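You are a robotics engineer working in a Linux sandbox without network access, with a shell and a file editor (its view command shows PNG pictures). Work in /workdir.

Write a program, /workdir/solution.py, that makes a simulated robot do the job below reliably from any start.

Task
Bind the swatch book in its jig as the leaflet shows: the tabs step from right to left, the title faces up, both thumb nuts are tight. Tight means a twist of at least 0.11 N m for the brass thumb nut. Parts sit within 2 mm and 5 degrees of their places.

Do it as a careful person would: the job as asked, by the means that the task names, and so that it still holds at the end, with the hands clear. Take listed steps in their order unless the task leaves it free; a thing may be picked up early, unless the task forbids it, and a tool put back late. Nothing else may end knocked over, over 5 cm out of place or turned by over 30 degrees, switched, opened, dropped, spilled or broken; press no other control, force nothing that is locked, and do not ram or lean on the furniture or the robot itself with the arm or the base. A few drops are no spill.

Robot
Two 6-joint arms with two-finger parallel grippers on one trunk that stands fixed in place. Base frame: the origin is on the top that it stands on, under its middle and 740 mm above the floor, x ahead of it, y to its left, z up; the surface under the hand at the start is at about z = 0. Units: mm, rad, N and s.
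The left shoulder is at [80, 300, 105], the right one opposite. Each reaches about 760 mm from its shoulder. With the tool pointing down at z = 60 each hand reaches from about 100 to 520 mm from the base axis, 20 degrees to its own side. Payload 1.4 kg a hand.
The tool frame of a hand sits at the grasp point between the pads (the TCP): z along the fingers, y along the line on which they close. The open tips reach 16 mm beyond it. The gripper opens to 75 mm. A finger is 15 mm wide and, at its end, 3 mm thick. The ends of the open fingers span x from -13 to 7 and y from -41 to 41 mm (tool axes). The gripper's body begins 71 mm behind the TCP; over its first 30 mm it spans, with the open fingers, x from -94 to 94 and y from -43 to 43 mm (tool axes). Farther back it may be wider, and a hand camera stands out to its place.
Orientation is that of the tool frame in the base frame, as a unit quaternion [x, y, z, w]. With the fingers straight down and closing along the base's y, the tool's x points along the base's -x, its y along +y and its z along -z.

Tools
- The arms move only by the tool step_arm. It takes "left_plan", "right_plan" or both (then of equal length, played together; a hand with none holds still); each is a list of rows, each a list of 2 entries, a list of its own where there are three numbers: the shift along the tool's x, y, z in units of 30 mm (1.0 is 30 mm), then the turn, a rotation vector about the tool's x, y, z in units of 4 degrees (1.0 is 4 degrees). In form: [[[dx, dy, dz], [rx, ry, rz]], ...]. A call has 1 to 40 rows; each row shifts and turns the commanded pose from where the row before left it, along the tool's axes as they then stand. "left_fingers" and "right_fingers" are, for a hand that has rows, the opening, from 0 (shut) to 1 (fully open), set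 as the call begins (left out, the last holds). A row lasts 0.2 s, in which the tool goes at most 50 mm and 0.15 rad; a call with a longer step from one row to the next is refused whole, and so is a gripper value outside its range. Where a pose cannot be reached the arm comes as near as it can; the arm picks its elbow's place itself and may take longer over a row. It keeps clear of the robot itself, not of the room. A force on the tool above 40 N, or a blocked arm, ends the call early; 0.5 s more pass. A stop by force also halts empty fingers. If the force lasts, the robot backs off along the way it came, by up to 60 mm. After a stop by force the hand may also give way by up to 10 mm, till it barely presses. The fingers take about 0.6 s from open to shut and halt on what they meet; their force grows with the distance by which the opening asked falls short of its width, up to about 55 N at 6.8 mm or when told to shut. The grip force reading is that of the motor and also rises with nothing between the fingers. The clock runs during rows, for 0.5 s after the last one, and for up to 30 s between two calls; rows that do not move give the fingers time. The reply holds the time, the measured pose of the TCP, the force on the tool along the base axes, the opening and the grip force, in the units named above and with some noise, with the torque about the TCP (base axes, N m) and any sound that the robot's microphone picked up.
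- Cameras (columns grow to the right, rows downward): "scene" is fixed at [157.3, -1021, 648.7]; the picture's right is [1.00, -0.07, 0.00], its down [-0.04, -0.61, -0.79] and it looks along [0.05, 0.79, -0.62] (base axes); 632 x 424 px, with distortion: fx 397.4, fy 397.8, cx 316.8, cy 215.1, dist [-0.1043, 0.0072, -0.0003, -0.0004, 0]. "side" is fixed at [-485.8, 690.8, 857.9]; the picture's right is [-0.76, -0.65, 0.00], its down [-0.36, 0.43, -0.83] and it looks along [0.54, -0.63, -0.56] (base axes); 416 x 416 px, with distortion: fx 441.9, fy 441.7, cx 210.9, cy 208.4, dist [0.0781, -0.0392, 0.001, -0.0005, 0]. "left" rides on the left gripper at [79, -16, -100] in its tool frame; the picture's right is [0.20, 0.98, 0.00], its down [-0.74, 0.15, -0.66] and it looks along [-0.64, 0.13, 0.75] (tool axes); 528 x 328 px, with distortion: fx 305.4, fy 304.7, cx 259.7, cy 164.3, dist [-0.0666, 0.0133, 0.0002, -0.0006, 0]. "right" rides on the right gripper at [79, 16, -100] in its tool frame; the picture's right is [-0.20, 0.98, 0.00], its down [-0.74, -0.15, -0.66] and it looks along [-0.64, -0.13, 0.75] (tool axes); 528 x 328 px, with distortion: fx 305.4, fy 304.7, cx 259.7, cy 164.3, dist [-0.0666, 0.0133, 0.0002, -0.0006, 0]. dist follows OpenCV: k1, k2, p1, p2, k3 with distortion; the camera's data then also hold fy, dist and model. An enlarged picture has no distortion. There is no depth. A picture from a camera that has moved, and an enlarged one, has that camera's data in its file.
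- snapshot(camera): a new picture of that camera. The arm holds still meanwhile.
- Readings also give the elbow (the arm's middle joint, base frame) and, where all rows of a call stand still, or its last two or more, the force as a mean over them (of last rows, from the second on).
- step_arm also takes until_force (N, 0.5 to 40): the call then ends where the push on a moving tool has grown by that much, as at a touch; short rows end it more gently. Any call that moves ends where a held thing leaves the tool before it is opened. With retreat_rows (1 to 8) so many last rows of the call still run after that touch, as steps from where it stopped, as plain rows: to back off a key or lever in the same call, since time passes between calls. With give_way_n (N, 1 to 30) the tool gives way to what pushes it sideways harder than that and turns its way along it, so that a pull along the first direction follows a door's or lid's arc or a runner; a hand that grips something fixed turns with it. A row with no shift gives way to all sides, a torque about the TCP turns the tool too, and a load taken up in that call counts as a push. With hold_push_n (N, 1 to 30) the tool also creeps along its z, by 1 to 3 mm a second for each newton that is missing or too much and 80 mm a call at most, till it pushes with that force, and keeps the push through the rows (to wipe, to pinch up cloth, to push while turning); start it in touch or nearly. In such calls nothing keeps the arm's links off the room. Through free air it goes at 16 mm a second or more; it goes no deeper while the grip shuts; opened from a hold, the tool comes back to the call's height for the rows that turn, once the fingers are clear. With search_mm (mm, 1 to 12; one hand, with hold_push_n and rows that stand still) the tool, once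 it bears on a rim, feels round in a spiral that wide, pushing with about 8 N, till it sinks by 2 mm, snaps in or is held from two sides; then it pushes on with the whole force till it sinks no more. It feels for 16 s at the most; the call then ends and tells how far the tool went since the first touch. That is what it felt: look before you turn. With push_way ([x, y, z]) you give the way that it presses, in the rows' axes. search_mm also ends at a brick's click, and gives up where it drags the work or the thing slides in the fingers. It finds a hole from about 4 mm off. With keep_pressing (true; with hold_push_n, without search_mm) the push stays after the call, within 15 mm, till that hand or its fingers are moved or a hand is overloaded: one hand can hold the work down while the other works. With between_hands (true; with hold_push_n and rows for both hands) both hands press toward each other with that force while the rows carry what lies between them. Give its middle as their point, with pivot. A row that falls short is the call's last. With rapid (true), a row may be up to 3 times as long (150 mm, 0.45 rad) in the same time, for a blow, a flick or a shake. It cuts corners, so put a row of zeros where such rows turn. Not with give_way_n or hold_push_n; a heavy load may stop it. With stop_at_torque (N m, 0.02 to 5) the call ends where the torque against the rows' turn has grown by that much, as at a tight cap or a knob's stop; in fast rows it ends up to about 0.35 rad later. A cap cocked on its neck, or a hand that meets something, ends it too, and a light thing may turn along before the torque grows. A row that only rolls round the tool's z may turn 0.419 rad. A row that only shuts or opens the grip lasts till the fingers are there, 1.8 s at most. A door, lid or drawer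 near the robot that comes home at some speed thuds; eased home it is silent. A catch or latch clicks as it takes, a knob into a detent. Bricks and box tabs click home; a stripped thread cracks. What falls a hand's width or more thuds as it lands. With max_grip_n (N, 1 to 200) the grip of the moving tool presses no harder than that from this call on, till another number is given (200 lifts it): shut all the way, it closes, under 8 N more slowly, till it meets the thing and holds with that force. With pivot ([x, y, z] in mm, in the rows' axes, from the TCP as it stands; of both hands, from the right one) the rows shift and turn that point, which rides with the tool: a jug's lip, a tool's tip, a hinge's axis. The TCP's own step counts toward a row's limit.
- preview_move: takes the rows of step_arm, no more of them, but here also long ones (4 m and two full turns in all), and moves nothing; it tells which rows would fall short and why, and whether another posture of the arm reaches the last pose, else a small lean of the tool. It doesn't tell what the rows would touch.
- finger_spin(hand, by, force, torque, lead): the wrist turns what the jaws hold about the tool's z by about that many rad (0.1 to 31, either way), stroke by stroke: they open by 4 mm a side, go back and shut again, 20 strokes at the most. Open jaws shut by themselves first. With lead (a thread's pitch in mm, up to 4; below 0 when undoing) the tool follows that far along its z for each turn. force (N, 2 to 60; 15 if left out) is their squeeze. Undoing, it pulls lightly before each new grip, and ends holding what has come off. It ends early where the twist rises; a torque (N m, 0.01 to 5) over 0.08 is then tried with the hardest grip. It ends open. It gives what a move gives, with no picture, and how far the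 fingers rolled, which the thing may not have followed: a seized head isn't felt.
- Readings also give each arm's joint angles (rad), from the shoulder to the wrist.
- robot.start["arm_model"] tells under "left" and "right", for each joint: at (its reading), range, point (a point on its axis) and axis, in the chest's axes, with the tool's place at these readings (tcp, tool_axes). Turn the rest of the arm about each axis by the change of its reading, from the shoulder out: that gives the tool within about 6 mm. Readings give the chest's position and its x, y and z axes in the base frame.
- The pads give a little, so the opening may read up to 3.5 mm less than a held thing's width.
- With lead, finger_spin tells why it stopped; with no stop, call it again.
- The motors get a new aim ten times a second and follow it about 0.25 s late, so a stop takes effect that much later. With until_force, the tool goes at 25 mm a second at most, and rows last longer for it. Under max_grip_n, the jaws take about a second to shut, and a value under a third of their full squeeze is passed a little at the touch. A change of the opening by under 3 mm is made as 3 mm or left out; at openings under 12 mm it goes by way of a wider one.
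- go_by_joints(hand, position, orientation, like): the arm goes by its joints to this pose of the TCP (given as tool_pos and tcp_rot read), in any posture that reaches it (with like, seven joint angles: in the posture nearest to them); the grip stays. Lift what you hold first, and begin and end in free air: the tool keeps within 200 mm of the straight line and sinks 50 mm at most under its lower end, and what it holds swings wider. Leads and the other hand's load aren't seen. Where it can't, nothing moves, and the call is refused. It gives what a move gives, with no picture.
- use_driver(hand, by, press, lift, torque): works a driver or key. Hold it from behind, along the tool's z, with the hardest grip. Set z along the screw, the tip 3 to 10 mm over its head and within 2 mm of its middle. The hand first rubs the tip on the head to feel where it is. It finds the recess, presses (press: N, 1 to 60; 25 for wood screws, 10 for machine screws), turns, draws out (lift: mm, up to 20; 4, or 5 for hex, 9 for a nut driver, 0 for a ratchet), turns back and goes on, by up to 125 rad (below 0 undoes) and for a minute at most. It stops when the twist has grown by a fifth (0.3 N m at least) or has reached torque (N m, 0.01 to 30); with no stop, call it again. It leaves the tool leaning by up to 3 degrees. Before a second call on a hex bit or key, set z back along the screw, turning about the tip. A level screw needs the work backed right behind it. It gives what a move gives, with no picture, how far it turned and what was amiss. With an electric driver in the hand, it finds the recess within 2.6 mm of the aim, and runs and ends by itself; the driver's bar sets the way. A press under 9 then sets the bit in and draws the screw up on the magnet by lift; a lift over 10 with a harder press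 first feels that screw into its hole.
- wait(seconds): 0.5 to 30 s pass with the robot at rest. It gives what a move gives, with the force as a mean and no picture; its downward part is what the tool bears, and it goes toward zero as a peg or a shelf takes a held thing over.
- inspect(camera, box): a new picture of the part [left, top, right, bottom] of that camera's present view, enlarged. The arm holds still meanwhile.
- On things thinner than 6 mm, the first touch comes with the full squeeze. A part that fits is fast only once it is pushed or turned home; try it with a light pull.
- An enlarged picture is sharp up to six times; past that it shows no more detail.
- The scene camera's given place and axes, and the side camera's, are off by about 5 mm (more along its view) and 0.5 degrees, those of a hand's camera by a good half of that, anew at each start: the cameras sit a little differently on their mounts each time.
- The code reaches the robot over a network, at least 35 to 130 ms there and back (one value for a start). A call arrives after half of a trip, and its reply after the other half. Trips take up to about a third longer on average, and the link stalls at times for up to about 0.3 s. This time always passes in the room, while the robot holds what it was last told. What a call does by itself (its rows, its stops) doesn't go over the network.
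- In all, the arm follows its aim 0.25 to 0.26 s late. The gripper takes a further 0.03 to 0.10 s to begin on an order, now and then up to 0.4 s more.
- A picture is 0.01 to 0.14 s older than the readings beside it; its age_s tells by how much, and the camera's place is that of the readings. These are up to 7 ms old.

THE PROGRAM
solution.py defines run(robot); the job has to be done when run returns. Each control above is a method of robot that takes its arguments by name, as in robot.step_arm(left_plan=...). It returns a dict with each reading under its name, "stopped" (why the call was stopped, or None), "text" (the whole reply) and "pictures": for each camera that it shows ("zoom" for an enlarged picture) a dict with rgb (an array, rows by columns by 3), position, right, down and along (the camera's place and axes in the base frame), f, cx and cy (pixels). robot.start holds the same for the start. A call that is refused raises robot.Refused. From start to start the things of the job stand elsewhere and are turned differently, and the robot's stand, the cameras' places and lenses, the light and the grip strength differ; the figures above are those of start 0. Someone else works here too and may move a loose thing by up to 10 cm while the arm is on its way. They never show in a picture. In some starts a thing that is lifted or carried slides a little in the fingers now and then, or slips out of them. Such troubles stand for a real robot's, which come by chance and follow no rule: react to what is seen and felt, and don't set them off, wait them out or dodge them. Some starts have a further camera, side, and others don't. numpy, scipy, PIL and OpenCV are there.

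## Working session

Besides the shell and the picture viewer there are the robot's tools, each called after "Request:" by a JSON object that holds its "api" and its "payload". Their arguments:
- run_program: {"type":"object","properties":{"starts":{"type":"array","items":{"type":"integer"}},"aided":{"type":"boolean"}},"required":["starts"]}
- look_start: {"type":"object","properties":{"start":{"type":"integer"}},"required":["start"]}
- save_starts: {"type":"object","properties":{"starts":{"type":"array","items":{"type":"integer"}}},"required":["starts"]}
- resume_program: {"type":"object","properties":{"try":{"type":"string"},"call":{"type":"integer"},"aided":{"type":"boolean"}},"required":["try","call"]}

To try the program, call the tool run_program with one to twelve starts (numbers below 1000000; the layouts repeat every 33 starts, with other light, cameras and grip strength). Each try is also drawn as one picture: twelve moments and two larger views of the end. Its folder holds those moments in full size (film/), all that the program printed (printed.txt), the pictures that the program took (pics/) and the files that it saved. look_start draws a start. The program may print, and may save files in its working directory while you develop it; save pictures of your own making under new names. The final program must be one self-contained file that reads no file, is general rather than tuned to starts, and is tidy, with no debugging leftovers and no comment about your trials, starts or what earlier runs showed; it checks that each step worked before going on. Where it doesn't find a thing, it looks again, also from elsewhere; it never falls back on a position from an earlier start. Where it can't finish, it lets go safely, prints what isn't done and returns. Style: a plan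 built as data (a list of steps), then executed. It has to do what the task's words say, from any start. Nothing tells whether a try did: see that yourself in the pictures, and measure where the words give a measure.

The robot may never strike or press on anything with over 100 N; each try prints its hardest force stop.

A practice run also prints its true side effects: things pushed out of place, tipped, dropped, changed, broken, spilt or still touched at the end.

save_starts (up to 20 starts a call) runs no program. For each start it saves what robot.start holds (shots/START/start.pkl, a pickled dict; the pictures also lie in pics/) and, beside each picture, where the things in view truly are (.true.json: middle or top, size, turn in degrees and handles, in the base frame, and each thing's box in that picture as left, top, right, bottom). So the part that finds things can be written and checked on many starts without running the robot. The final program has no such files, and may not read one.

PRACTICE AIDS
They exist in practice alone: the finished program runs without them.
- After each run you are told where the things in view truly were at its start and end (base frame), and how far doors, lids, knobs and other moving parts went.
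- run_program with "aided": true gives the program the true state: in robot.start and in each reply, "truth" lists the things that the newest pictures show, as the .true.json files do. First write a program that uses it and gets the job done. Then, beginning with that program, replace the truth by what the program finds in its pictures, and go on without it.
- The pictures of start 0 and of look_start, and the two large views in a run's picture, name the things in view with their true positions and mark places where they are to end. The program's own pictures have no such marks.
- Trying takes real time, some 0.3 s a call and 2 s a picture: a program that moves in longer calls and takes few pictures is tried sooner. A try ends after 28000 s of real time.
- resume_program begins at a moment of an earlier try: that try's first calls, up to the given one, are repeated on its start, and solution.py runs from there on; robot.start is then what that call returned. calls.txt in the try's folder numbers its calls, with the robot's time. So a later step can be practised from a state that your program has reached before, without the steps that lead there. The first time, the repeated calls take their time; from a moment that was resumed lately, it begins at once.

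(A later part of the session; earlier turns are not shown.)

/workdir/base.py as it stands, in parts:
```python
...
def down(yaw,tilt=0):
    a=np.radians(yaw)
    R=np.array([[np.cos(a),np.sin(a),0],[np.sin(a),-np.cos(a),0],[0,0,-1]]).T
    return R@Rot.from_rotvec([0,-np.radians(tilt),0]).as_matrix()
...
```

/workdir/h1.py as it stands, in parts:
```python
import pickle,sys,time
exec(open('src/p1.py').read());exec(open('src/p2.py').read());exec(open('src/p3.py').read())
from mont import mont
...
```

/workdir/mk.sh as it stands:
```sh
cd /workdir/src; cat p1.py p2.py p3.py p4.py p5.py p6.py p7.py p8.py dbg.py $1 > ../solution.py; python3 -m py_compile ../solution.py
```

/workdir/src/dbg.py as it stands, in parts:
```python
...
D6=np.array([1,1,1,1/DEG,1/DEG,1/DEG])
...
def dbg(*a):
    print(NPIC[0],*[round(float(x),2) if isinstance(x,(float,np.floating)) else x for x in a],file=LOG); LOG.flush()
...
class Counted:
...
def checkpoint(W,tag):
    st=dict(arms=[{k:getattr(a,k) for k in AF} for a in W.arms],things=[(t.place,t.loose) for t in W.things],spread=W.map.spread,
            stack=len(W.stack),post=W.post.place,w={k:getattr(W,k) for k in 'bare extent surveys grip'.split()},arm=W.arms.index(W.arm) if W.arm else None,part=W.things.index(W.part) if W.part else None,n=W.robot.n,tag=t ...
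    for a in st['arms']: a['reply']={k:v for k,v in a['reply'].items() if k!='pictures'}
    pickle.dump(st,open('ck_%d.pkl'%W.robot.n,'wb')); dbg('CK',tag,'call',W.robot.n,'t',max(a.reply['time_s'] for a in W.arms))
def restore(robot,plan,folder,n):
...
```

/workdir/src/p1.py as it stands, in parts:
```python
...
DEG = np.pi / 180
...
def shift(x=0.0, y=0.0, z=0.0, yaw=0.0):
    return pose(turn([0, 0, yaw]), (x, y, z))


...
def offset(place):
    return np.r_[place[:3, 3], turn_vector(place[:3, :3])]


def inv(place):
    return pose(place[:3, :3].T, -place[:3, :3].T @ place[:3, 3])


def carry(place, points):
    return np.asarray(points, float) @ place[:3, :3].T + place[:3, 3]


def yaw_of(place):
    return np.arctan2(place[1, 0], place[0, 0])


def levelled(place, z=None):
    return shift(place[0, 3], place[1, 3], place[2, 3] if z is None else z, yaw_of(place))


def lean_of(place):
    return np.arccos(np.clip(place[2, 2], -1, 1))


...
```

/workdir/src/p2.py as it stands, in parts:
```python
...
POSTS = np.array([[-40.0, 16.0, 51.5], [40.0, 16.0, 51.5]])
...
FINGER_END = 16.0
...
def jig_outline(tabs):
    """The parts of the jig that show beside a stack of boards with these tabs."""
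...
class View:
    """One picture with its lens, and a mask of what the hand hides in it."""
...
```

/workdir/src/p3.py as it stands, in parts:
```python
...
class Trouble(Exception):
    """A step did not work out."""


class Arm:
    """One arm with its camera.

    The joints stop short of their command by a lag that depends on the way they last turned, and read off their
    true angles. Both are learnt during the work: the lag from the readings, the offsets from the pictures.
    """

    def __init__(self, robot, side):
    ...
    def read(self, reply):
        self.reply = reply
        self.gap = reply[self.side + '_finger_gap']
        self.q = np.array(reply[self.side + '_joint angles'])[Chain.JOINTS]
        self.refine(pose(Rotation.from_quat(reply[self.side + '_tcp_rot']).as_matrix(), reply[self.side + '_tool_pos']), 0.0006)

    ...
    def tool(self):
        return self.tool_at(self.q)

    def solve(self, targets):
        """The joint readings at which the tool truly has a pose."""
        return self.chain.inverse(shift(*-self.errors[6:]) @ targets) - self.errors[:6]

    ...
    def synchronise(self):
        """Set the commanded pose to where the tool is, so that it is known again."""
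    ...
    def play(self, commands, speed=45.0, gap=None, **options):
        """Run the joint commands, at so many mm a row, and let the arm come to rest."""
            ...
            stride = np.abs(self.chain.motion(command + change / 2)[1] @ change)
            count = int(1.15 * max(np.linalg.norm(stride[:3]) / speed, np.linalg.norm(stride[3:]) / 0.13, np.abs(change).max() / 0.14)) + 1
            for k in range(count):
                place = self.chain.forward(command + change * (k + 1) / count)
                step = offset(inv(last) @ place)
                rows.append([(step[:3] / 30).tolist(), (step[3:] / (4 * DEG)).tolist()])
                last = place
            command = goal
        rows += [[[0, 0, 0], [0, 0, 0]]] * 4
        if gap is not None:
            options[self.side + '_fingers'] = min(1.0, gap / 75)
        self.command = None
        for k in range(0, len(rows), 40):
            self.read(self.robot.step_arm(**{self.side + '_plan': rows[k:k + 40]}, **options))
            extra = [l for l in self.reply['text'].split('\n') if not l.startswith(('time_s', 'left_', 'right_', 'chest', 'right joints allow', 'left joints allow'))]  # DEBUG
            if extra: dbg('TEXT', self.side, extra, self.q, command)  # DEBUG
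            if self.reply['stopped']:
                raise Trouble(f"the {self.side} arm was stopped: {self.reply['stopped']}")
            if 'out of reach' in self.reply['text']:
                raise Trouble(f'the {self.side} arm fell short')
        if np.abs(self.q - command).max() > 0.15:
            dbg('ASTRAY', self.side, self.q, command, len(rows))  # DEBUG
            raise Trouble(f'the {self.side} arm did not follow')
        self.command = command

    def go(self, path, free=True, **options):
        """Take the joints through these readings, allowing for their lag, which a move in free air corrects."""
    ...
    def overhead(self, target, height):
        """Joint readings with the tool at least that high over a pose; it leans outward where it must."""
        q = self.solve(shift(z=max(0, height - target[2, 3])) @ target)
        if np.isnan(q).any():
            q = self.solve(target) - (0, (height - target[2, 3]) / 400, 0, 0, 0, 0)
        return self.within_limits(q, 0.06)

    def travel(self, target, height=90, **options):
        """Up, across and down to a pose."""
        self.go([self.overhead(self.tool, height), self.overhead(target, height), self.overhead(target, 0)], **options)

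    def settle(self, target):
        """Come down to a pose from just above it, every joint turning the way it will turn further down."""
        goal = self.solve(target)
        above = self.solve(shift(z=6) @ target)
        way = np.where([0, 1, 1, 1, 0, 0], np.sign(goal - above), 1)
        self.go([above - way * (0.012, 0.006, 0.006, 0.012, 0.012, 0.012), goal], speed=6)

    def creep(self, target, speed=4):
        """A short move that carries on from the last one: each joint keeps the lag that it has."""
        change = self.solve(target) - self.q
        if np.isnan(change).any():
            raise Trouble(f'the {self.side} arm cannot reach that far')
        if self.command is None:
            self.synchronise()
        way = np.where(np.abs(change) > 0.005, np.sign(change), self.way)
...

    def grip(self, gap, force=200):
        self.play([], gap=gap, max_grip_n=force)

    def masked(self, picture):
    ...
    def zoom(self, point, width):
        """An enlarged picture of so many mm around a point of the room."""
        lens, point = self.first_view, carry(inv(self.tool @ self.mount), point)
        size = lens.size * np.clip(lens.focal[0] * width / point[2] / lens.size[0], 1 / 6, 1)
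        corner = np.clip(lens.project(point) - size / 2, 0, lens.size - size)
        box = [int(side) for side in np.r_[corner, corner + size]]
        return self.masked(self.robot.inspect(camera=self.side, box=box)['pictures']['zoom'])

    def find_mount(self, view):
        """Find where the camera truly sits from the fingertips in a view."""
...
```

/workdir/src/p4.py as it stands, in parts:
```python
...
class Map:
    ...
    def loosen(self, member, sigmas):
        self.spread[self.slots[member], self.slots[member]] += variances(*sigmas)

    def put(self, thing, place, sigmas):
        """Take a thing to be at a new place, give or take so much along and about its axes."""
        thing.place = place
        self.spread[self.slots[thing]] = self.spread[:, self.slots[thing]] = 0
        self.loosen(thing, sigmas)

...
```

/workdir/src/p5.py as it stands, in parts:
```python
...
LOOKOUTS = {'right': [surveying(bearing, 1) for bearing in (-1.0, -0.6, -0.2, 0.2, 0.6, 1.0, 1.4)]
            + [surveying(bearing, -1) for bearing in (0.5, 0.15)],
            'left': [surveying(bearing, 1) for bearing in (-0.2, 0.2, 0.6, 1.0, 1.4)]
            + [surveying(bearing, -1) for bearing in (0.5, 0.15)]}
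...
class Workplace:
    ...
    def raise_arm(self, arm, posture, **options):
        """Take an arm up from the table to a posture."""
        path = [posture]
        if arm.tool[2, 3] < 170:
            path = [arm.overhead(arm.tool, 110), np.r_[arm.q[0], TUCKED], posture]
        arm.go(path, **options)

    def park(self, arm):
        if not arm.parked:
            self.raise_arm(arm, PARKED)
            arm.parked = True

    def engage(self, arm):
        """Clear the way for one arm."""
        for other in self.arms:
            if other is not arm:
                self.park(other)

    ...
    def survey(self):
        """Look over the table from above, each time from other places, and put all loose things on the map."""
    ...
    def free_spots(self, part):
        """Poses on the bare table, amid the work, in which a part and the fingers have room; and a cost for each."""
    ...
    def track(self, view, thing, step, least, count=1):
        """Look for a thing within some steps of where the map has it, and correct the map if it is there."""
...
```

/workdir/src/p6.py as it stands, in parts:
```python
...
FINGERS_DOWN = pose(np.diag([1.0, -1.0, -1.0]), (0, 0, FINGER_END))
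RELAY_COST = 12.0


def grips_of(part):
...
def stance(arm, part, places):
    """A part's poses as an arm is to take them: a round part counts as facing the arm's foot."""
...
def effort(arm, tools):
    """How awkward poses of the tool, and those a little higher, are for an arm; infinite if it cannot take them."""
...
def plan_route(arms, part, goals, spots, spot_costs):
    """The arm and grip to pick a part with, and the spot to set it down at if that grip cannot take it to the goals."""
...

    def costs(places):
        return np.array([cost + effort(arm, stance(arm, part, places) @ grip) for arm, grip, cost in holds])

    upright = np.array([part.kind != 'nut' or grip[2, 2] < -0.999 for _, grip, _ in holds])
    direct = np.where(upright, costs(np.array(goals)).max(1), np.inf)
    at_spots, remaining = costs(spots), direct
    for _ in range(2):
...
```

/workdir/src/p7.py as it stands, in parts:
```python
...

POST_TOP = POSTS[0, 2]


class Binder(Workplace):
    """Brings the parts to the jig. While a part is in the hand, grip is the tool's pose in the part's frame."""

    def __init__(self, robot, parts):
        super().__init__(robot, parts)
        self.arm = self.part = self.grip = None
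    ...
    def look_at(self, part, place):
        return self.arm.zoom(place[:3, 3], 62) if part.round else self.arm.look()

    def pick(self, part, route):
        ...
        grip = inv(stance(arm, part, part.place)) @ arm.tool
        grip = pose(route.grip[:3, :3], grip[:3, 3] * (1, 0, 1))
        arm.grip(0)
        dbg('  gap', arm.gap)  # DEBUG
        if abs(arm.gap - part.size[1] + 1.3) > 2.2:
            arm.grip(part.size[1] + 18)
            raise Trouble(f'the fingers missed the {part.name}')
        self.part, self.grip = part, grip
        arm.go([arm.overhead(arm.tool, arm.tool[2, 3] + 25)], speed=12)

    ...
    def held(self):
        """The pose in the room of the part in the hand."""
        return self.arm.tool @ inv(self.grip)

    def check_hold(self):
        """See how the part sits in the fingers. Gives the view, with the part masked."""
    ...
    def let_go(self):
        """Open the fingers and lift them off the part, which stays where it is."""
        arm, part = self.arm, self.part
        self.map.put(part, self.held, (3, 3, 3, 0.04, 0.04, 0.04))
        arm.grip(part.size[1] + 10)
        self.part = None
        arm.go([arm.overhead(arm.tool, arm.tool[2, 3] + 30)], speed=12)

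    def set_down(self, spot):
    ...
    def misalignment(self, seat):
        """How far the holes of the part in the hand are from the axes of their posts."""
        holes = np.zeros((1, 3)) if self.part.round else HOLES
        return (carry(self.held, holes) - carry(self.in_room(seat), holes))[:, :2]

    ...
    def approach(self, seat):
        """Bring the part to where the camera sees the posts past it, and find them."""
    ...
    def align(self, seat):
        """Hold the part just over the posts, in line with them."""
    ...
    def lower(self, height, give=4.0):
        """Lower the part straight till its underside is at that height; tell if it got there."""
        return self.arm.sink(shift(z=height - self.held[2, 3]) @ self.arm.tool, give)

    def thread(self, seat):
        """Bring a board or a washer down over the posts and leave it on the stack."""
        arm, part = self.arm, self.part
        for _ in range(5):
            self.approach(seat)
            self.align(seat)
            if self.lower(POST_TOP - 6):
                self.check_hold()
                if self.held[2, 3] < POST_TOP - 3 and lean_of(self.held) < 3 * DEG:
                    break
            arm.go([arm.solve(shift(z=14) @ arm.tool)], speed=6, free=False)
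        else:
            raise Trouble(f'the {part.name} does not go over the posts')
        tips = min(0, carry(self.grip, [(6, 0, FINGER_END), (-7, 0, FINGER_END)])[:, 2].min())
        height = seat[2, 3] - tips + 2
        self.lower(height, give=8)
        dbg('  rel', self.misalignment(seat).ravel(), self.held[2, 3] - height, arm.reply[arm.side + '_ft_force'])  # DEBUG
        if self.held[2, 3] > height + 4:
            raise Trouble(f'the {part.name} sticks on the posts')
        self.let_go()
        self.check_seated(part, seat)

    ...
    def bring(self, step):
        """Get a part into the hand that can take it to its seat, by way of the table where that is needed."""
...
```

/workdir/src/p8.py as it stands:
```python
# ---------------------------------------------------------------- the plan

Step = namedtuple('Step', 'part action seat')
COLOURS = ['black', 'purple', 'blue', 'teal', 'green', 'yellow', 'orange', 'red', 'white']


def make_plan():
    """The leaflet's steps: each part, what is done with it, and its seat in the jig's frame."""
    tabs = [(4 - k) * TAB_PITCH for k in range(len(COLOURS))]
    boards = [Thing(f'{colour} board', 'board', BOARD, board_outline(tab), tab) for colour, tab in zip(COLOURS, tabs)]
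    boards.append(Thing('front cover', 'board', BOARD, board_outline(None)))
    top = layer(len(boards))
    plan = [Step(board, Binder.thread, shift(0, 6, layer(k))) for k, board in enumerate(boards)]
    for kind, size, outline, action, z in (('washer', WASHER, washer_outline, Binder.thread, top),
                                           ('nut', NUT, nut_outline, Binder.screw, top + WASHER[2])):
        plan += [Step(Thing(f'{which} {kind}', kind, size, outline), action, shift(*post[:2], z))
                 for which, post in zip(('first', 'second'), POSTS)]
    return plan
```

```bash
cd /workdir && cp -r src src_bak1 && python3 - <<'EOF'
import re
def sub(f,a,b):
    s=open(f).read(); assert s.count(a)==1,(f,a,s.count(a)); open(f,'w').write(s.replace(a,b))
p3='src/p3.py'
sub(p3,'''    """A step did not work out."""

''','''    """A step did not work out."""


class Stopped(Trouble):
    """The robot ended a move early."""


STILL = [[[0, 0, 0], [0, 0, 0]]] * 4

''')
sub(p3,"rows += [[[0, 0, 0], [0, 0, 0]]] * 4","rows += STILL")
sub(p3,'''raise Trouble(f"the {self.side} arm was stopped''','''raise Stopped(f"the {self.side} arm was stopped''')
sub(p3,'''    def settle(self, target):
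        """Come down to a pose from just above it, every joint turning the way it will turn further down."""
        goal = self.solve(target)
        above = self.solve(shift(z=6) @ target)
        way = np.where([0, 1, 1, 1, 0, 0], np.sign(goal - above), 1)
        self.go([above - way * (0.012, 0.006, 0.006, 0.012, 0.012, 0.012), goal], speed=6)
''','''    def settle(self, target):
        """Come down to a pose from just above it, every joint turning the way it will turn further down."""
        goal = self.solve(target)
        above = self.solve(shift(z=6) @ target)
        way = np.where([0, 1, 1, 1, 0, 0], np.sign(goal - above), 1)
        self.go([above - way * (0.012, 0.006, 0.006, 0.012, 0.012, 0.012), goal], speed=6)

    def line_up(self, path):
        """Come to the start of a path of joint readings, every joint turning the way it will turn along it."""
        self.go([path[0] - 0.012 * np.where(path[2] < path[0] - 0.002, -1, 1), path[0]], speed=6)

    def rise(self, height, speed=12):
        self.go([self.overhead(self.tool, self.tool[2, 3] + height)], speed=speed, free=False)
''')
sub(p3,'''    def grip(self, gap, force=200):
        self.play([], gap=gap, max_grip_n=force)
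''','''    def grip(self, gap):
        self.read(self.robot.step_arm(**{self.side + '_plan': STILL, self.side + '_fingers': gap / 75}))
        if self.reply['stopped']:
            self.command = None
''')
p6='src/p6.py'
sub(p6,'''RELAY_COST = 12.0
''','''RELAY_COST = 12.0
STROKE = 1.85
''')
sub(p6,'''    def costs(places):
        return np.array([cost + effort(arm, stance(arm, part, places) @ grip) for arm, grip, cost in holds])

    upright = np.array([part.kind != 'nut' or grip[2, 2] < -0.999 for _, grip, _ in holds])
    direct = np.where(upright, costs(np.array(goals)).max(1), np.inf)
''','''    def costs(places, twist=0.0):
        return np.array([cost + effort(arm, stance(arm, part, places) @ shift(yaw=twist) @ grip) for arm, grip, cost in holds])

    twists = (-STROKE, 0, STROKE) if part.kind == 'nut' else (0,)
    upright = np.array([part.kind != 'nut' or grip[2, 2] < -0.999 for _, grip, _ in holds])
    direct = np.where(upright, np.hstack([costs(np.array(goals), twist) for twist in twists]).max(1), np.inf)
''')
s=open('src/p7.py').read()
i=s.index("    def thread(self, seat):")
s=s[:i]+'''    def bring(self, part, seat):
        """Get a part into the hand that can take it to its seat, by way of the table where that is needed."""
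        for _ in range(4):
            if self.part is part:
                return
            if part.place is None or self.jig.place is None:
                self.survey()
                if part.place is None or self.jig.place is None:
                    raise Trouble(f'the {part.name if part.place is None else "jig"} is not to be seen')
            place = self.jig.place @ seat
            goals = [place, levelled(place, POST_TOP), levelled(place @ shift(y=0 if part.round else -42), POST_TOP)]
            route = plan_route(self.arms, part, goals, *self.free_spots(part))
            dbg('route', part.name, offset(part.place) * D6, route.arm.side, offset(route.grip @ inv(FINGERS_DOWN)) * D6, None if route.spot is None else offset(route.spot)[[0, 1, 5]] * D6[[0, 1, 5]], 't', route.arm.reply['time_s'])  # DEBUG
            self.pick(part, route)
            if route.spot is not None:
                self.set_down(route.spot)
        if self.part is not part:
            raise Trouble(f'the {part.name} cannot be brought to the jig')

    def set_on_posts(self, seat, depth):
        """Get the part in the hand over the posts' ends, and so many mm down on them."""
        for count in range(5):
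            self.approach(seat)
            self.align(seat)
            self.lower(POST_TOP - 7)
            self.check_hold()
            dbg('  on posts', self.misalignment(seat).ravel(), self.held[2, 3], lean_of(self.held) / DEG, self.arm.reply[self.arm.side + '_ft_force'])  # DEBUG
            if self.held[2, 3] < POST_TOP - depth + 0.2 * count and lean_of(self.held) < (3 + count) * DEG:
                return
            self.arm.rise(14, speed=6)
        raise Trouble(f'the {self.part.name} does not go on the posts')

    def check_seated(self, part, seat):
        """Make sure that a part which the fingers have left lies on its seat."""
        part.loose = False
        for step in (1.5, 3):
            self.map.put(part, self.jig.place @ seat, (1, 1, 1, 0.01, 0.01, 0.01))
            if self.track(self.look_at(part, part.place), part, step, 0.6):
                dbg('  seated', offset(inv(self.jig.place @ seat) @ part.place) * D6)  # DEBUG
                return
            self.arm.rise(20)
            self.map.loosen(self.arm, [0.004] * 6 + [2, 2, 2])
        part.loose, part.place = True, None
        raise Trouble(f'the {part.name} does not show on the posts')

    def thread(self, part, seat):
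        """Bring a board or a washer down over the posts and leave it on the stack."""
        self.bring(part, seat)
        self.set_on_posts(seat, 3)
        tips = min(0, carry(self.grip, [(6, 0, FINGER_END), (-7, 0, FINGER_END)])[:, 2].min())
        height = seat[2, 3] - tips + 2
        self.lower(height, give=8)
        dbg('  rel', self.misalignment(seat).ravel(), self.held[2, 3] - height, self.arm.reply[self.arm.side + '_ft_force'])  # DEBUG
        if self.held[2, 3] > height + 4:
            raise Trouble(f'the {part.name} sticks on the posts')
        self.let_go()
        self.check_seated(part, seat)
        if part.kind == 'board':
            self.stack.append(part)
            self.jig.outline = jig_outline([board.tab for board in self.stack])

    def orbit(self, nut, start, end, grip=NUT_GRIP, step=0.11):
        """Joint readings that swing the fingers about a nut's axis.

        Each end is the nut's position and an angle, which grows as the nut is tightened.
        """
        rows = np.linspace(start, end, int(abs(end[3] - start[3]) / step) + 3)
        return self.arm.solve(np.array([stance(self.arm, nut, shift(*row[:3])) @ shift(yaw=-row[3]) @ grip for row in rows]))

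    def twist_of(self, nut):
        return -yaw_of(inv(stance(self.arm, nut, levelled(nut.place))) @ self.arm.tool @ inv(NUT_GRIP))

    def find_nut(self, nut):
        """The position of a nut on its post as the hand sees it now."""
        for step in (2, 4):
            self.map.loosen(nut, (0.7 * step, 0.7 * step, 0.5, 0.001, 0.001, 0.001))
            if self.track(self.arm.zoom(nut.place[:3, 3], 62), nut, step, 0.65):
                return nut.place[:3, 3]
        raise Trouble(f'the {nut.name} does not show on its post')

    def start_thread(self, nut, seat):
        """Set a nut on its post and turn it in far enough to stay there."""
        self.bring(nut, seat)
        self.set_on_posts(seat, 1.7)
        centre = np.r_[self.post.place[:2, 3], self.held[2, 3]]
        self.arm.go(self.orbit(nut, np.r_[centre, 0], np.r_[centre - PRESS, STROKE], self.grip)[1:], free=False)
        self.let_go()
        self.check_seated(nut, shift(z=THREAD_LENGTH) @ seat)

    def stroke(self, nut, near, far, gently):
        """Grip a nut and turn it till the stroke ends or the twist rises; tell if the twist rose."""
        arm = self.arm
        arm.grip(0)
        if abs(arm.gap - nut.size[1] + 1.3) > 2.2:
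            raise Trouble(f'the fingers missed the {nut.name}')
        end = np.r_[near - PRESS, 0.9 - STROKE] if gently else np.r_[far - PRESS, STROKE]
        try:
            arm.go(self.orbit(nut, np.r_[near, -STROKE], end, step=0.04 if gently else 0.11)[1:], free=False, stop_at_torque=TWIST)
        except Stopped:
            if arm.gap < nut.size[1] - 5:
                raise
            return True
        finally:
            dbg('  stroke', gently, '%.2f' % self.twist_of(nut), (arm.tool @ inv(NUT_GRIP))[:3, 3] - far, None if arm.command is None else (arm.command - arm.q) * 100, arm.reply[arm.side + '_ft_force'], arm.reply[arm.side + '_wrist_torque'], arm.gap, arm.reply[arm.side + '_grasp_force'], 't', arm.reply['time_s'])  # DEBUG
            arm.grip(NUT_OPENING)
        return False

    def tighten(self, nut, seat):
        """Run a nut down stroke by stroke, till it sits on its washer and resists a second, gentle try as well."""
        arm = self.arm
        self.engage(arm)
        twist = np.clip(self.twist_of(nut), -STROKE, STROKE)
        arm.travel(stance(arm, nut, levelled(shift(z=25) @ nut.place)) @ shift(yaw=-twist) @ NUT_GRIP, gap=NUT_OPENING)
        near = far = self.find_nut(nut)
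        resisted = False
        for _ in range(MOST_STROKES):
            arm.synchronise()
            arm.go(self.orbit(nut, np.r_[(arm.tool @ inv(NUT_GRIP))[:3, 3], self.twist_of(nut)], np.r_[near, -STROKE])[1:], free=False)
            near = self.find_nut(nut)
            far = np.r_[far[:2], near[2]]
            for _ in range(3):
                arm.line_up(self.orbit(nut, np.r_[near, -STROKE], np.r_[far, STROKE]))
                dbg('  line', (arm.tool @ inv(NUT_GRIP))[:3, 3] - near, (arm.command - arm.q) * 100, 'z', near[2], 'sag', arm.sag * 100, 'fr', arm.friction * 100)  # DEBUG
                if np.linalg.norm((arm.tool @ inv(NUT_GRIP))[:3, 3] - near) < 2:
                    break
            before, resisted = resisted, self.stroke(nut, near, far, resisted)
            if before and resisted:
                break
            if not before and not resisted:
                far = self.find_nut(nut)
        height = self.find_nut(nut)[2]
        arm.rise(30)
        dbg('  nut height', height, resisted)  # DEBUG
        if not resisted or height > seat[2, 3] + 2.2:
            raise Trouble(f'the {nut.name} does not come tight on its washer')

    def screw(self, nut, seat):
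        """Screw a nut on its post and tighten it."""
        if not nut.loose:
            self.check_seated(nut, shift(z=nut.place[2, 3] - seat[2, 3]) @ seat)
        else:
            self.start_thread(nut, seat)
        self.tighten(nut, seat)

    def recover(self):
        """After trouble, lift the hand clear and take note of a part that has left it."""
        arm, part = self.arm, self.part
        if part and arm.gap < part.size[1] - 5:
            part.place = self.part = None
        if arm and arm.tool[2, 3] < POST_TOP + 45:
            arm.rise(POST_TOP + 50 - arm.tool[2, 3], speed=8)

    def put_back(self):
        """Lay the part in the hand on the nearest free spot of the table."""
        spots, costs = self.free_spots(self.part)
        costs = costs + effort(self.arm, stance(self.arm, self.part, spots) @ self.grip)
        if not np.isfinite(costs).any():
            raise Trouble(f'there is no room for the {self.part.name}')
        self.set_down(spots[costs.argmin()])

    def calibrate(self):
        """Find where each hand's camera truly sits; where the fingertips don't stand out, try again elsewhere."""
        for arm in self.arms:
            found = arm.find_mount(arm.first_view)
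            for posture in LOOKOUTS[arm.side][1:]:
                if not found:
                    self.engage(arm)
                    self.raise_arm(arm, posture, gap=60)
                    found = arm.find_mount(View(self.robot.snapshot(camera=arm.side)['pictures'][arm.side], arm))
            dbg('mount', found, offset(inv(arm.given_mount) @ arm.mount) * D6)  # DEBUG

'''
s=s.replace('''POST_TOP = POSTS[0, 2]
''','''POST_TOP = POSTS[0, 2]
THREAD_LENGTH = 4.5
NUT_GRIP = shift(z=4.5) @ FINGERS_DOWN
NUT_OPENING = 44
PRESS = np.array([0, 0, 1.5])
TWIST = 0.16
MOST_STROKES = 20
''')
s=s.replace("arm.go([arm.overhead(arm.tool, arm.tool[2, 3] + 25)], speed=12)","arm.rise(25)").replace("arm.go([arm.overhead(arm.tool, arm.tool[2, 3] + 30)], speed=12)","arm.rise(30)")
open('src/p7.py','w').write(s)
s=open('src/p8.py').read()
s=s.replace("Step = namedtuple('Step', 'part action seat')","Step = namedtuple('Step', 'part action seat')\nATTEMPTS = 6")
s+='''
def carry_out(binder, step):
    """Do a step, with fresh attempts after trouble; tell if it is done."""
    for attempt in range(ATTEMPTS):
        try:
            if attempt:
                binder.recover()
            if attempt % 2 == 0 and binder.part:
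                binder.put_back()
            checkpoint(binder, step.part.name)  # DEBUG
            step.action(binder, step.part, step.seat)
            return True
        except (Trouble, binder.robot.Refused) as trouble:
            print(f'{step.part.name}, attempt {attempt + 1}: {trouble}')
            dbg('TROUBLE', step.part.name, attempt, trouble)  # DEBUG
            checkpoint(binder, 'trouble')  # DEBUG
    return False


def withdraw(binder):
    """Empty the hand and take both arms clear of the work."""
    actions = [binder.recover, lambda: binder.part and binder.put_back()] + [lambda arm=arm: binder.park(arm) for arm in binder.arms]
    for action in actions:
        try:
            action()
        except (Trouble, binder.robot.Refused) as trouble:
            print(f'While withdrawing: {trouble}')


def run(robot):
    robot = Counted(robot); pickle.dump(robot.start, open('start.pkl', 'wb'))  # DEBUG
    plan = make_plan()
    binder = Binder(robot, [step.part for step in plan])
    binder.calibrate()
    execute(binder, plan)


def execute(binder, plan):
    while plan and carry_out(binder, plan[0]):
        plan.pop(0)
    withdraw(binder)
    print('Not done: ' + ', '.join(step.part.name for step in plan) if plan else 'The book is bound.')

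'''
open('src/p8.py','w').write(s)
EOF
cat > src/e20.py <<'EOF'
def run(robot):
    plan=make_plan(); W=restore(robot,plan,'024_start0',562); A=W.arm
    for t in W.parts[:12]: t.loose=False
    execute(W,plan[12:])
EOF
sh mk.sh e20.py
```

```text
(no output)
```

Request:
{"api": "resume_program", "payload": {"try": "024_start0", "call": 562}}

```text
start 0: the program ran to its end; ended at 1525 s after 258 calls; force stops 0; side effects: none; picture: runs/030_start0/film.png
truly, at the start (base frame, mm): black swatch board middle [169.0, -523.0, 14.0], turned -177.0 degrees; purple swatch board middle [241.0, 141.0, 14.0], turned 169.0 degrees; blue swatch board middle [349.0, -447.0, 14.0], turned 2.0 degrees; teal swatch board middle [415.0, 94.0, 14.0], turned -10.0 degrees; green swatch board middle [169.0, -437.0, 14.0], turned -179.0 degrees; yellow swatch board middle [257.0, 226.0, 14.0], turned 171.0 degrees; orange swatch board middle [350.0, -533.0, 14.0], turned -1.0 degrees; red swatch board middle [221.0, 45.0, 14.0], turned -13.0 degrees; white swatch board middle [171.0, -621.0, 14.0], turned 0.0 degrees; brown front cover middle [433.0, 184.0, 14.0], turned -13.0 degrees; silver washer middle [350.0, 25.0, 14.0], turned -101.0 degrees; silver washer middle [301.0, -613.0, 14.0], turned -89.0 degrees; brass thumb nut middle [517.0, -100.0, 6.0], turned -174.0 degrees; brass thumb nut middle [510.0, -355.0, 6.0], turned -109.0 degrees; back cover middle [264.0, -220.0, 30.0], turned -90.0 degrees; slatted rest middle [328.0, 118.0, 6.0], turned -101.0 degrees
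truly, at the end (base frame, mm): black swatch board middle [263.0, -220.0, 12.0], turned -90.0 degrees; purple swatch board middle [264.0, -220.0, 15.0], turned -90.0 degrees; blue swatch board middle [264.0, -220.0, 18.0], turned -90.0 degrees; teal swatch board middle [264.0, -220.0, 21.0], turned -90.0 degrees; green swatch board middle [264.0, -220.0, 24.0], turned -90.0 degrees; yellow swatch board middle [264.0, -220.0, 27.0], turned -90.0 degrees; orange swatch board middle [264.0, -220.0, 30.0], turned -90.0 degrees; red swatch board middle [264.0, -220.0, 33.0], turned -90.0 degrees; white swatch board middle [264.0, -220.0, 36.0], turned -90.0 degrees; brown front cover middle [270.0, -220.0, 39.0], turned -90.0 degrees; silver washer middle [280.0, -260.0, 43.0], turned -149.0 degrees; silver washer middle [280.0, -180.0, 43.0], turned -14.0 degrees; brass thumb nut middle [517.0, -100.0, 6.0], turned -174.0 degrees; brass thumb nut middle [280.0, -180.0, 51.0], turned -106.0 degrees; slatted rest middle [260.0, -528.0, 6.0], turned -89.0 degrees; back cover middle [264.0, -220.0, 29.0], turned -90.0 degrees
first nut, attempt 1: the first nut does not come tight on its washer
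first nut, attempt 2: the first nut does not come tight on its washer
first nut, attempt 3: the first nut does not come tight on its washer
first nut, attempt 4: the first nut does not come tight on its washer
first nut, attempt 5: the first nut does not come tight on its washer
first nut, attempt 6: the first nut does not come tight on its washer
Not done: first nut, second nut
```

```bash
cd /workdir; grep -v -E "crept|sink" runs/030_start0/log.txt | cut -c1-230 | head -110
```

```text
0   hold [ 0.78  0.01 -0.83  0.1  -0.76 -0.  ] 1.00 47 18.4
1   set [ 0.87 -0.06 -0.9 ] [-1.5, 0.8, 11.4]
1 CK first nut call 570 t 999.9
1 route first nut [ 127.61  -90.82    0.     -0.     -0.   -107.68] right [0. 0. 0. 0. 0. 0.] None t 999.9
1   track first nut [-0.35  0.04  1.27 -0.06  0.12  0.6 ] 0.98 82 s1 sd [5.05 4.73 1.37] [0.21 0.08 0.41] True
2   track first nut [ 0.42 -0.54  0.48 -0.02 -0.1  -0.05] 0.98 82 s1 sd [1.04 0.66 0.73] [0.18 0.06 0.27] True
3   track first nut [ 0.05 -0.08 -0.05 -0.07 -0.16 -0.19] 0.96 81 s0 sd [0.54 0.35 0.42] [0.15 0.06 0.23] True
4   down [ 0.62  0.13 -2.54] [0.6, -0.8, 2.1] [127.78 -90.51   0.01]
4   gap 18.4
4   hold [-0.54  0.2   0.57 -0.11 -1.04 -0.  ] 0.98 40 18.4
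5   track front cover [ 2.11  0.39 -0.82  0.02 -0.11 -0.39] 0.99 135 s2 sd [2.01 2.24 1.33] [0.1  0.08 0.16] True
6   hold [ 0.11 -0.01  0.1  -0.06 -0.49 -0.  ] 1.00 41 18.4
7   track front cover [-1.79  1.27 -0.35  0.26  0.23  0.25] 0.98 130 s22 sd [0.48 0.54 0.42] [0.1  0.08 0.15] True
8   track post [-1.29  0.36  0.09  0.01 -0.01  0.  ] 1.00 32 s0 sd [3.17 3.19 0.65] [0.24 0.43 0.63] True
9   settle [0.49 0.72] 53.72
9   settle [ 0.18 -0.77] 54.36
9   hold [ 0.08 -0.06  0.12  0.13  1.09  0.  ] 0.98 41 18.4
10   track front cover [-0.97  0.25 -0.16  0.17  0.02  0.11] 0.97 131 s3 sd [0.65 0.75 0.55] [0.1  0.07 0.12] True
11   seen [ 0.03 -1.33] 54.79
11   settle [-0.28 -0.05] 54.96
11   hold [-0.07  0.03 -0.07  0.03 -0.06  0.  ] 1.00 42 18.4
12   track front cover [-0.06 -0.16 -0.01  0.02 -0.01  0.03] 0.96 129 s0 sd [0.43 0.48 0.37] [0.09 0.07 0.12] True
13   seen [-0.27  0.01] 55.21
13   hold [-1.14  0.01  0.17  0.02 -1.1   0.  ] 1.00 41 18.4
14   on posts [-0.1   1.13] 48.8 1.08 [1.7, -1.7, 6.6]
14   track first nut [ 3.68 -0.97 -0.37 -1.05 -0.35 -0.04] 0.75 63 s5 sd [2.11 2.52 2.  ] [0.24 0.06 0.36] True
15   seated [ 0.84 -0.01  0.27 -0.64 -0.08  0.12]
15   track first nut [-1.72  0.27  0.14  0.3   0.23  0.04] 0.96 81 s2 sd [1.51 1.54 0.81] [0.2  0.05 0.34] True
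16   track first nut [-3.94 -0.6   1.9   0.26  0.05  0.07] 0.52 44 s4 sd [2.39 2.35 1.77] [0.33 0.23 0.47] False
17   track first nut [-5.23 -1.29  1.04  0.35 -0.42  0.1 ] 0.87 73 s3 sd [3.68 3.66 1.84] [0.2  0.14 0.31] True
18   line [-2.57 -1.95 -0.84] [ 0.83  1.41 -2.13  2.35  1.42  1.57] z 49.39 sag [ 0.   -0.48 -0.6   0.41 -0.45 -0.79] fr [0.96 2.09 1.58 2.41 2.06 2.32]
18   line [-1.26 -0.88  0.12] [ 0.87  1.51 -2.03  2.05  1.51  1.61] z 49.39 sag [-0.05 -0.53 -0.52  0.02 -0.5  -0.75] fr [0.95 2.08 1.56 2.3  2.04 2.33]
18   stroke False 1.86 [ 1.61 -0.01 -0.44] [-0.29 -2.22  0.95 -1.61 -1.85  2.65] [3.6, -0.3, 0.5] [0.12, -0.08, 0.07] 18.4 55.2 t 1080.7
18   track first nut [ 4.86  2.02 -1.15  0.32  0.3  -0.14] 0.92 77 s7 sd [2.25 2.52 1.79] [0.22 0.05 0.3 ] True
19   track first nut [-2.38 -1.61  0.52  0.36 -0.13  0.35] 0.90 76 s2 sd [2.43 2.38 1.8 ] [0.18 0.14 0.31] True
20   line [-0.91  0.34  0.09] [ 0.95  1.67 -2.08 -2.51  2.04  1.66] z 48.8 sag [-0.02 -0.47 -0.52 -0.1  -0.25 -0.71] fr [0.96 2.1  1.56 2.33 2.12 2.34]
20   stroke False 1.85 [ 1.51 -1.99 -0.55] [-0.36 -2.51  1.45 -2.53  1.41  2.76] [3.1, 2.1, 0.2] [0.1, -0.07, 0.08] 18.4 54.6 t 1105.3
20   track first nut [ 3.17  2.1  -1.16  0.17  0.35 -0.14] 0.92 77 s5 sd [2.23 2.54 1.79] [0.23 0.06 0.32] True
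21   track first nut [-2.94 -2.07  0.33  0.27 -0.17  0.41] 0.93 78 s3 sd [2.4  2.38 1.8 ] [0.19 0.14 0.3 ] True
22   line [0.46 0.26 0.81] [ 0.43  1.46 -1.72 -2.7   1.16  1.55] z 48.33 sag [-0.28 -0.55 -0.34 -0.23 -0.6  -0.75] fr [0.88 2.07 1.5  2.37 2.01 2.33]
22   stroke False 1.86 [0.5  0.33 0.45] [-0.7  -2.42  1.64 -3.02 -1.93  2.06] [3.7, 0.3, 1.8] [0.0, -0.12, 0.11] 18.4 55.8 t 1132.9
22   track first nut [ 0.65  1.56 -0.39  0.21  0.39 -0.08] 0.93 78 s1 sd [2.21 2.53 1.79] [0.23 0.05 0.3 ] True
23   track first nut [-1.53  0.02  0.28  0.31 -0.15  0.52] 0.87 73 s1 sd [2.37 2.38 1.8 ] [0.19 0.14 0.31] True
24   line [-0.68 -0.26 -0.35] [ 0.54  1.72 -2.16 -2.47  1.45  1.14] z 48.03 sag [-0.31 -0.45 -0.5  -0.17 -0.58 -0.97] fr [0.87 2.1  1.55 2.35 2.02 2.27]
24   stroke False 1.84 [ 0.66 -2.05 -0.73] [-0.78 -2.23  1.18 -2.49  0.78  3.19] [3.5, 1.9, 1.9] [-0.01, -0.01, 0.1] 18.4 55.3 t 1157.7
24   track first nut [ 2.29  0.88 -0.71  0.05  0.27 -0.03] 0.94 79 s2 sd [2.19 2.54 1.79] [0.23 0.05 0.3 ] True
25   track first nut [-1.88 -0.76  0.49  0.29 -0.16  0.37] 0.89 75 s1 sd [2.37 2.39 1.79] [0.18 0.14 0.31] True
26   line [ 0.46 -0.87 -0.98] [ 1.19  1.19 -1.98 -2.47  1.71  1.34] z 47.8 sag [ 0.   -0.68 -0.47 -0.14 -0.44 -0.95] fr [0.96 2.03 1.54 2.35 2.06 2.27]
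26   stroke False 1.84 [-0.25 -0.85 -0.96] [-0.97 -2.49  1.17 -2.61  1.18  2.64] [3.4, 2.5, -0.9] [0.09, -0.03, 0.1] 18.4 55.4 t 1183.5
26   track first nut [ 2.28  0.52 -0.86  0.02  0.2  -0.05] 0.92 77 s2 sd [2.19 2.55 1.79] [0.24 0.05 0.32] True
27   track first nut [-0.37 -1.25 -0.05  0.18 -0.22 -0.07] 0.94 79 s1 sd [2.39 2.39 1.8 ] [0.17 0.13 0.3 ] True
28   line [-0.47 -0.94  0.34] [ 0.82  1.58 -2.14 -2.72  1.18  1.08] z 47.56 sag [-0.07 -0.57 -0.53 -0.26 -0.66 -1.07] fr [0.94 2.07 1.56 2.38 1.99 2.23]
28   stroke False 1.85 [-1.36  1.66  0.41] [-0.86 -2.28  1.26  1.44 -1.41  1.38] [5.1, 1.7, -0.2] [-0.03, -0.07, 0.11] 18.4 55.1 t 1216.5
28   track first nut [-0.8  -0.44  0.18 -0.14  0.43  0.03] 0.92 77 s1 sd [2.19 2.54 1.79] [0.24 0.05 0.31] True
29   track first nut [ 0.69  0.63  0.16  0.23 -0.27  0.07] 0.87 73 s0 sd [2.37 2.37 1.79] [0.18 0.14 0.31] True
30   line [ 0.93  1.15 -0.05] [ 0.95  1.23 -1.84 -2.43  1.6   1.72] z 47.59 sag [-0.03 -0.7  -0.41 -0.15 -0.53 -0.79] fr [0.95 2.03 1.52 2.35 2.03 2.32]
30   stroke False 1.84 [ 1.67  0.48 -0.28] [-1.22 -2.57  1.52 -2.21  1.18  2.26] [2.8, 3.7, 2.0] [-0.11, 0.0, 0.13] 18.4 55.3 t 1241.1
30   track first nut [ 0.25  1.52 -0.48  0.07  0.26 -0.  ] 0.90 76 s1 sd [2.19 2.53 1.78] [0.24 0.05 0.31] True
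31   track first nut [-0.28 -1.16 -0.29  0.03 -0.18  0.17] 0.94 79 s0 sd [2.37 2.38 1.79] [0.19 0.14 0.31] True
32   line [ 0.31 -0.38 -0.09] [ 1.02  1.51 -2.15 -2.28  1.36  1.69] z 47.41 sag [ 0.02 -0.61 -0.52 -0.04 -0.6  -0.71] fr [0.97 2.05 1.56 2.32 2.01 2.34]
32   stroke False 1.85 [-1.5   1.52 -0.1 ] [-0.8  -2.28  1.05  1.78 -1.42  1.78] [4.1, 1.7, 0.3] [-0.06, -0.02, 0.07] 18.4 54.7 t 1270.5
32   track first nut [-1.01 -1.04  0.19 -0.14  0.32  0.15] 0.94 79 s1 sd [2.19 2.54 1.78] [0.24 0.05 0.31] True
33   track first nut [ 0.76  0.65  0.11  0.24 -0.21  0.1 ] 0.93 78 s0 sd [2.36 2.37 1.78] [0.19 0.14 0.31] True
34   line [-0.2   0.16  0.03] [ 0.79  1.13 -1.8  -2.62  1.3   1.24] z 47.42 sag [-0.08 -0.77 -0.38 -0.17 -0.65 -0.91] fr [0.94 2.01 1.51 2.36 1.99 2.28]
34   stroke False 1.84 [1.53 1.19 0.15] [-0.73 -2.34  1.27 -1.94 -1.91  2.62] [3.6, 1.0, 1.2] [-0.09, 0.04, 0.09] 18.4 55.3 t 1298.0
34   track first nut [-1.54  1.2  -0.21 -0.09  0.4   0.02] 0.93 78 s1 sd [2.19 2.53 1.78] [0.23 0.05 0.31] True
35   track first nut [ 1.18 -0.16  0.13  0.04 -0.31 -0.06] 0.93 78 s0 sd [2.37 2.37 1.79] [0.2  0.14 0.33] True
36   line [-0.87 -0.41 -0.45] [ 0.88  1.27 -2.08 -2.66  1.46  1.34] z 47.44 sag [-0.07 -0.75 -0.47 -0.24 -0.59 -0.92] fr [0.94 2.01 1.54 2.38 2.01 2.28]
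36 TEXT right ['stopped in row 32 (right hand): the torque grew by the amount asked; the commanded pose is now the measured one'] [0.32 0.05 2.02 1.1  1.54 1.01] [ 0.28 -0.08  2.14  1.12  1.56  1.67]
36   stroke False 1.17 [ 0.46 -0.07  0.54] None [-1.0, 0.0, -0.4] [-0.09, 0.05, -0.1] 18.4 55.0 t 1324.0
36   track first nut [ 1.06  0.08 -0.39  0.09 -0.3   0.04] 0.88 74 s1 sd [1.47 1.47 0.71] [0.18 0.13 0.29] True
37   line [0.9  0.93 0.01] [ 0.95  1.45 -2.16 -2.03  1.62  1.61] z 47.23 sag [-0.03 -0.66 -0.54  0.06 -0.49 -0.8 ] fr [0.95 2.04 1.56 2.29 2.04 2.32]
37 TEXT right ['stopped in row 3 (right hand): the torque grew by the amount asked; the commanded pose is now the measured one'] [ 0.65 -0.06  2.13  1.11  1.55 -1.66] [ 0.6   0.09  1.98  1.12  1.56 -0.81]
37   stroke True -1.83 [ 1.04 -0.02  0.26] None [0.9, 0.6, 1.4] [-0.03, 0.03, -0.08] 18.4 55.0 t 1339.9
37   track first nut [-1.08  0.74  0.08  0.15 -0.23  0.27] 0.93 78 s1 sd [1.5  1.5  0.74] [0.19 0.13 0.29] True
38   nut height 47.24 True
38 TROUBLE first nut 0 the first nut does not come tight on its washer
38 CK trouble call 703 t 1344.8
38 CK first nut call 703 t 1344.8
38   track first nut [ 2.21  0.05  2.89  0.04 -0.01 -0.28] 0.30 25 s2 sd [4.27 3.95 2.55] [0.38 0.2  0.79] False
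39   track first nut [ 4.13 -4.88  0.09 -0.27 -0.28 -0.01] 0.92 77 s2 sd [5.06 4.82 3.57] [0.2  0.13 0.47] True
40   seated [ 0.17 -0.21  0.05  0.   -0.03  0.03]
40   track first nut [-3.02 -0.93 -0.84  0.27 -0.28  0.14] 0.86 72 s5 sd [1.58 1.59 0.91] [0.19 0.13 0.36] True
41   track first nut [ 0.48  0.74  0.32  0.25 -0.32  0.15] 0.90 76 s1 sd [1.59 1.6  0.87] [0.19 0.15 0.3 ] True
42   line [-1.35  0.08  0.06] [ 0.66  1.7  -2.34 -2.45  1.67  1.45] z 47.11 sag [-0.17 -0.5  -0.66 -0.05 -0.43 -0.83] fr [0.91 2.09 1.6  2.32 2.06 2.31]
42 TEXT right ['stopped in row 3 (right hand): the torque grew by the amount asked; the commanded pose is now the measured one'] [ 0.67 -0.02  2.1   1.11  1.56 -1.52] [ 0.3  -0.06  2.13  1.08  1.57  1.67]
42   stroke False -1.68 [ 0.25 -0.62  0.15] None [0.7, -0.1, 0.0] [0.03, -0.04, -0.11] 18.4 54.9 t 1358.5
42   track first nut [ 1.74  1.    0.21  0.27 -0.11  0.23] 0.90 76 s2 sd [1.47 1.47 0.68] [0.18 0.14 0.29] True
43   line [1.48 0.61 0.5 ] [ 0.83  1.56 -2.06 -2.05  1.52  1.75] z 47.22 sag [-0.12 -0.52 -0.56  0.11 -0.49 -0.69] fr [0.93 2.08 1.57 2.27 2.05 2.35]
43 TEXT right ['stopped in row 4 (right hand): the torque grew by the amount asked; the commanded pose is now the measured one'] [ 0.65 -0.04  2.11  1.11  1.57 -1.6 ] [ 0.6   0.1   1.98  1.08  1.58 -0.82]
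43   stroke True -1.76 [ 2.72 -3.36  0.61] None [-0.2, 0.2, 2.3] [0.07, -0.02, 0.02] 18.4 55.1 t 1370.0
43   track first nut [-1.57 -0.78  0.37  0.21 -0.11  0.37] 0.87 73 s2 sd [1.56 1.56 0.83] [0.22 0.13 0.3 ] True
44   nut height 47.37 True
44 TROUBLE first nut 1 the first nut does not come tight on its washer
44 CK trouble call 725 t 1374.7
44 CK first nut call 725 t 1374.7
44   track first nut [ 0.36 -0.72 -0.25  0.04 -0.31  0.19] 0.92 77 s0 sd [1.8  1.8  1.66] [0.22 0.12 0.39] True
45   seated [ 0.08 -0.2  -0.04  0.06 -0.15  0.05]
45   track first nut [-1.51  0.32 -0.4   0.15 -0.13  0.17] 0.94 79 s1 sd [1.49 1.49 0.76] [0.19 0.11 0.35] True
46   track first nut [-0.13  0.19  0.37  0.26 -0.2   0.02] 0.94 79 s0 sd [1.6  1.6  0.88] [0.19 0.14 0.3 ] True
47   line [-0.5  -0.15 -0.48] [ 1.16  1.34 -2.02 -2.37  2.12  1.61] z 47.2 sag [ 0.06 -0.63 -0.51  0.   -0.2  -0.71] fr [0.98 2.05 1.55 2.3  2.13 2.34]
47 TEXT right ['stopped in row 3 (right hand): the torque grew by the amount asked; the commanded pose is now the measured one'] [ 0.67 -0.03  2.11  1.11  1.57 -1.54] [ 0.3  -0.07  2.13  1.08  1.59  1.67]
47   stroke False -1.71 [ 0.21 -0.15 -0.28] None [0.9, 0.8, 0.2] [0.02, -0.07, -0.23] 18.4 55.4 t 1385.9
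47   track first nut [ 0.91  0.67 -0.2   0.11 -0.07  0.16] 0.95 80 s1 sd [1.47 1.47 0.69] [0.19 0.14 0.29] True
48   line [-0.64 -0.44  0.  ] [ 0.45  1.57 -2.32 -2.33  1.19  1.14] z 47.04 sag [-0.24 -0.55 -0.64 -0.01 -0.57 -0.96] fr [0.89 2.07 1.59 2.31 2.02 2.27]
48 TEXT right ['stopped in row 6 (right hand): the torque grew by the amount asked; the commanded pose is now the measured one'] [ 0.66 -0.03  2.11  1.11  1.57 -1.54] [ 0.61  0.1   1.98  1.07  1.54 -0.82]
48   stroke True -1.70 [ 0.83 -2.28  0.33] None [1.0, 0.6, 1.2] [0.04, -0.03, 0.09] 18.4 54.9 t 1398.2
48   track first nut [ 0.02 -0.29  0.7   0.12 -0.18  0.1 ] 0.94 79 s1 sd [1.6 1.6 0.9] [0.21 0.11 0.29] True
49   nut height 47.38 True
49 TROUBLE first nut 2 the first nut does not come tight on its washer
```

```bash
cd /workdir && for r in 013_start0 017_start0 027_start0 028_start0 029_start0 030_start0; do echo $r; ls -l --time-style=full-iso runs/$r | awk '{print $7,$9}' | sort | sed -n '2p;3p;4p;$p'; ls -l --time-style=full-iso runs/$r/pics | awk '{print $7,$9}' | sort | sed -n '2p;$p'; done; ls -l --time-style=full-iso solution.py
```

```text
013_start0
00:00:00.000000000 calls.txt
00:00:00.000000000 film.png
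15:21:47.034336800 solution.py
15:35:46.430213075 film
00:00:00.000000000 000_left.json
00:00:00.000000000 389_zoom.png
017_start0
00:00:00.000000000 calls.txt
00:00:00.000000000 film.png
21:14:39.967227892 solution.py
22:03:19.871324736 film
00:00:00.000000000 386_right.json
00:00:00.000000000 557_zoom.png
027_start0
00:00:00.000000000 calls.txt
00:00:00.000000000 film.png
00:46:11.777894916 solution.py
01:16:07.083877721 film
00:00:00.000000000 626_right.json
00:00:00.000000000 730_zoom.png
028_start0
00:00:00.000000000 calls.txt
00:00:00.000000000 film.png
01:19:05.314514650 solution.py
01:56:18.091992982 film
00:00:00.000000000 737_zoom.json
00:00:00.000000000 763_zoom.png
029_start0
00:00:00.000000000 calls.txt
00:00:00.000000000 film.png
02:39:20.119001227 solution.py
02:40:57.260121063 film
00:00:00.000000000 739_zoom.json
00:00:00.000000000 776_right.png
030_start0
00:00:00.000000000 calls.txt
00:00:00.000000000 film.png
02:48:33.505227485 solution.py
03:47:14.028311178 film
00:00:00.000000000 616_right.json
00:00:00.000000000 879_zoom.png
-rw-r--r-- 1 agent agent 71026 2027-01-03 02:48:15.152141997 +0000 solution.py
```

```bash
cd /workdir && for r in runs/009_* runs/012_*; do echo $r $(stat -c %y $r/solution.py | cut -c12-19) $(stat -c %y $r/film | cut -c12-19) $(tail -1 $r/calls.txt); done; nproc; grep -E "stroke|height" runs/030_start0/log.txt | tail -12 | cut -c1-200
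```

```text
runs/009_start0 14:40:59 14:42:09 72 76.2 s step_arm
runs/009_start1 14:40:46 14:41:55 72 72.7 s step_arm
runs/009_start15 14:40:46 14:41:55 72 71.5 s step_arm
runs/009_start20 14:41:02 14:42:10 72 72.7 s step_arm
runs/009_start31 14:40:43 14:41:53 72 72.7 s step_arm
runs/009_start8 14:40:46 14:41:59 72 76.6 s step_arm
runs/012_start1 15:13:29 15:14:27 28 45.3 s snapshot
runs/012_start12 15:13:13 15:14:14 28 46.2 s snapshot
runs/012_start2 15:13:14 15:14:08 28 46.5 s snapshot
runs/012_start20 15:13:13 15:14:08 29 44.2 s snapshot
runs/012_start27 15:13:13 15:14:10 28 48.5 s snapshot
runs/012_start4 15:13:29 15:14:28 29 47.3 s snapshot
2
49   nut height 47.38 True
52   stroke False -1.67 [ 1.27 -2.18 -0.18] None [0.7, 1.2, 1.0] [-0.02, -0.03, -0.11] 18.4 54.8 t 1414.6
53   stroke True -1.69 [-0.22  0.14 -0.39] None [0.2, 0.7, 0.4] [0.07, -0.01, -0.01] 18.4 54.4 t 1427.2
54   nut height 47.35 True
57   stroke False -1.65 [ 0.97 -1.85  1.52] None [0.5, 0.5, 0.6] [0.14, -0.02, -0.13] 18.4 55.1 t 1444.0
58   stroke True -0.99 [ 1.04 -0.25  1.14] [-1.19  2.54 -1.95  1.55 -1.58  5.28] [-3.0, -2.7, -0.4] [-0.06, 0.15, 0.36] 18.4 54.7 t 1464.0
59   stroke False -1.77 [ 2.09 -3.19  0.5 ] None [2.6, 4.1, 2.4] [0.01, -0.11, -0.38] 18.8 54.9 t 1476.2
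60   stroke True -1.82 [ 1.   -2.12 -0.1 ] None [0.2, 0.1, 0.2] [0.02, -0.07, -0.04] 18.8 55.2 t 1486.7
61   nut height 46.96 True
64   stroke False -1.79 [ 0.97 -1.42 -0.45] None [1.0, 0.9, 0.6] [0.23, -0.06, -0.13] 18.8 55.5 t 1502.6
65   stroke True -1.82 [ 1.7  -2.43  0.75] None [2.2, 1.5, -0.2] [0.14, 0.04, -0.03] 18.8 55.3 t 1513.2
66   nut height 46.71 True
```

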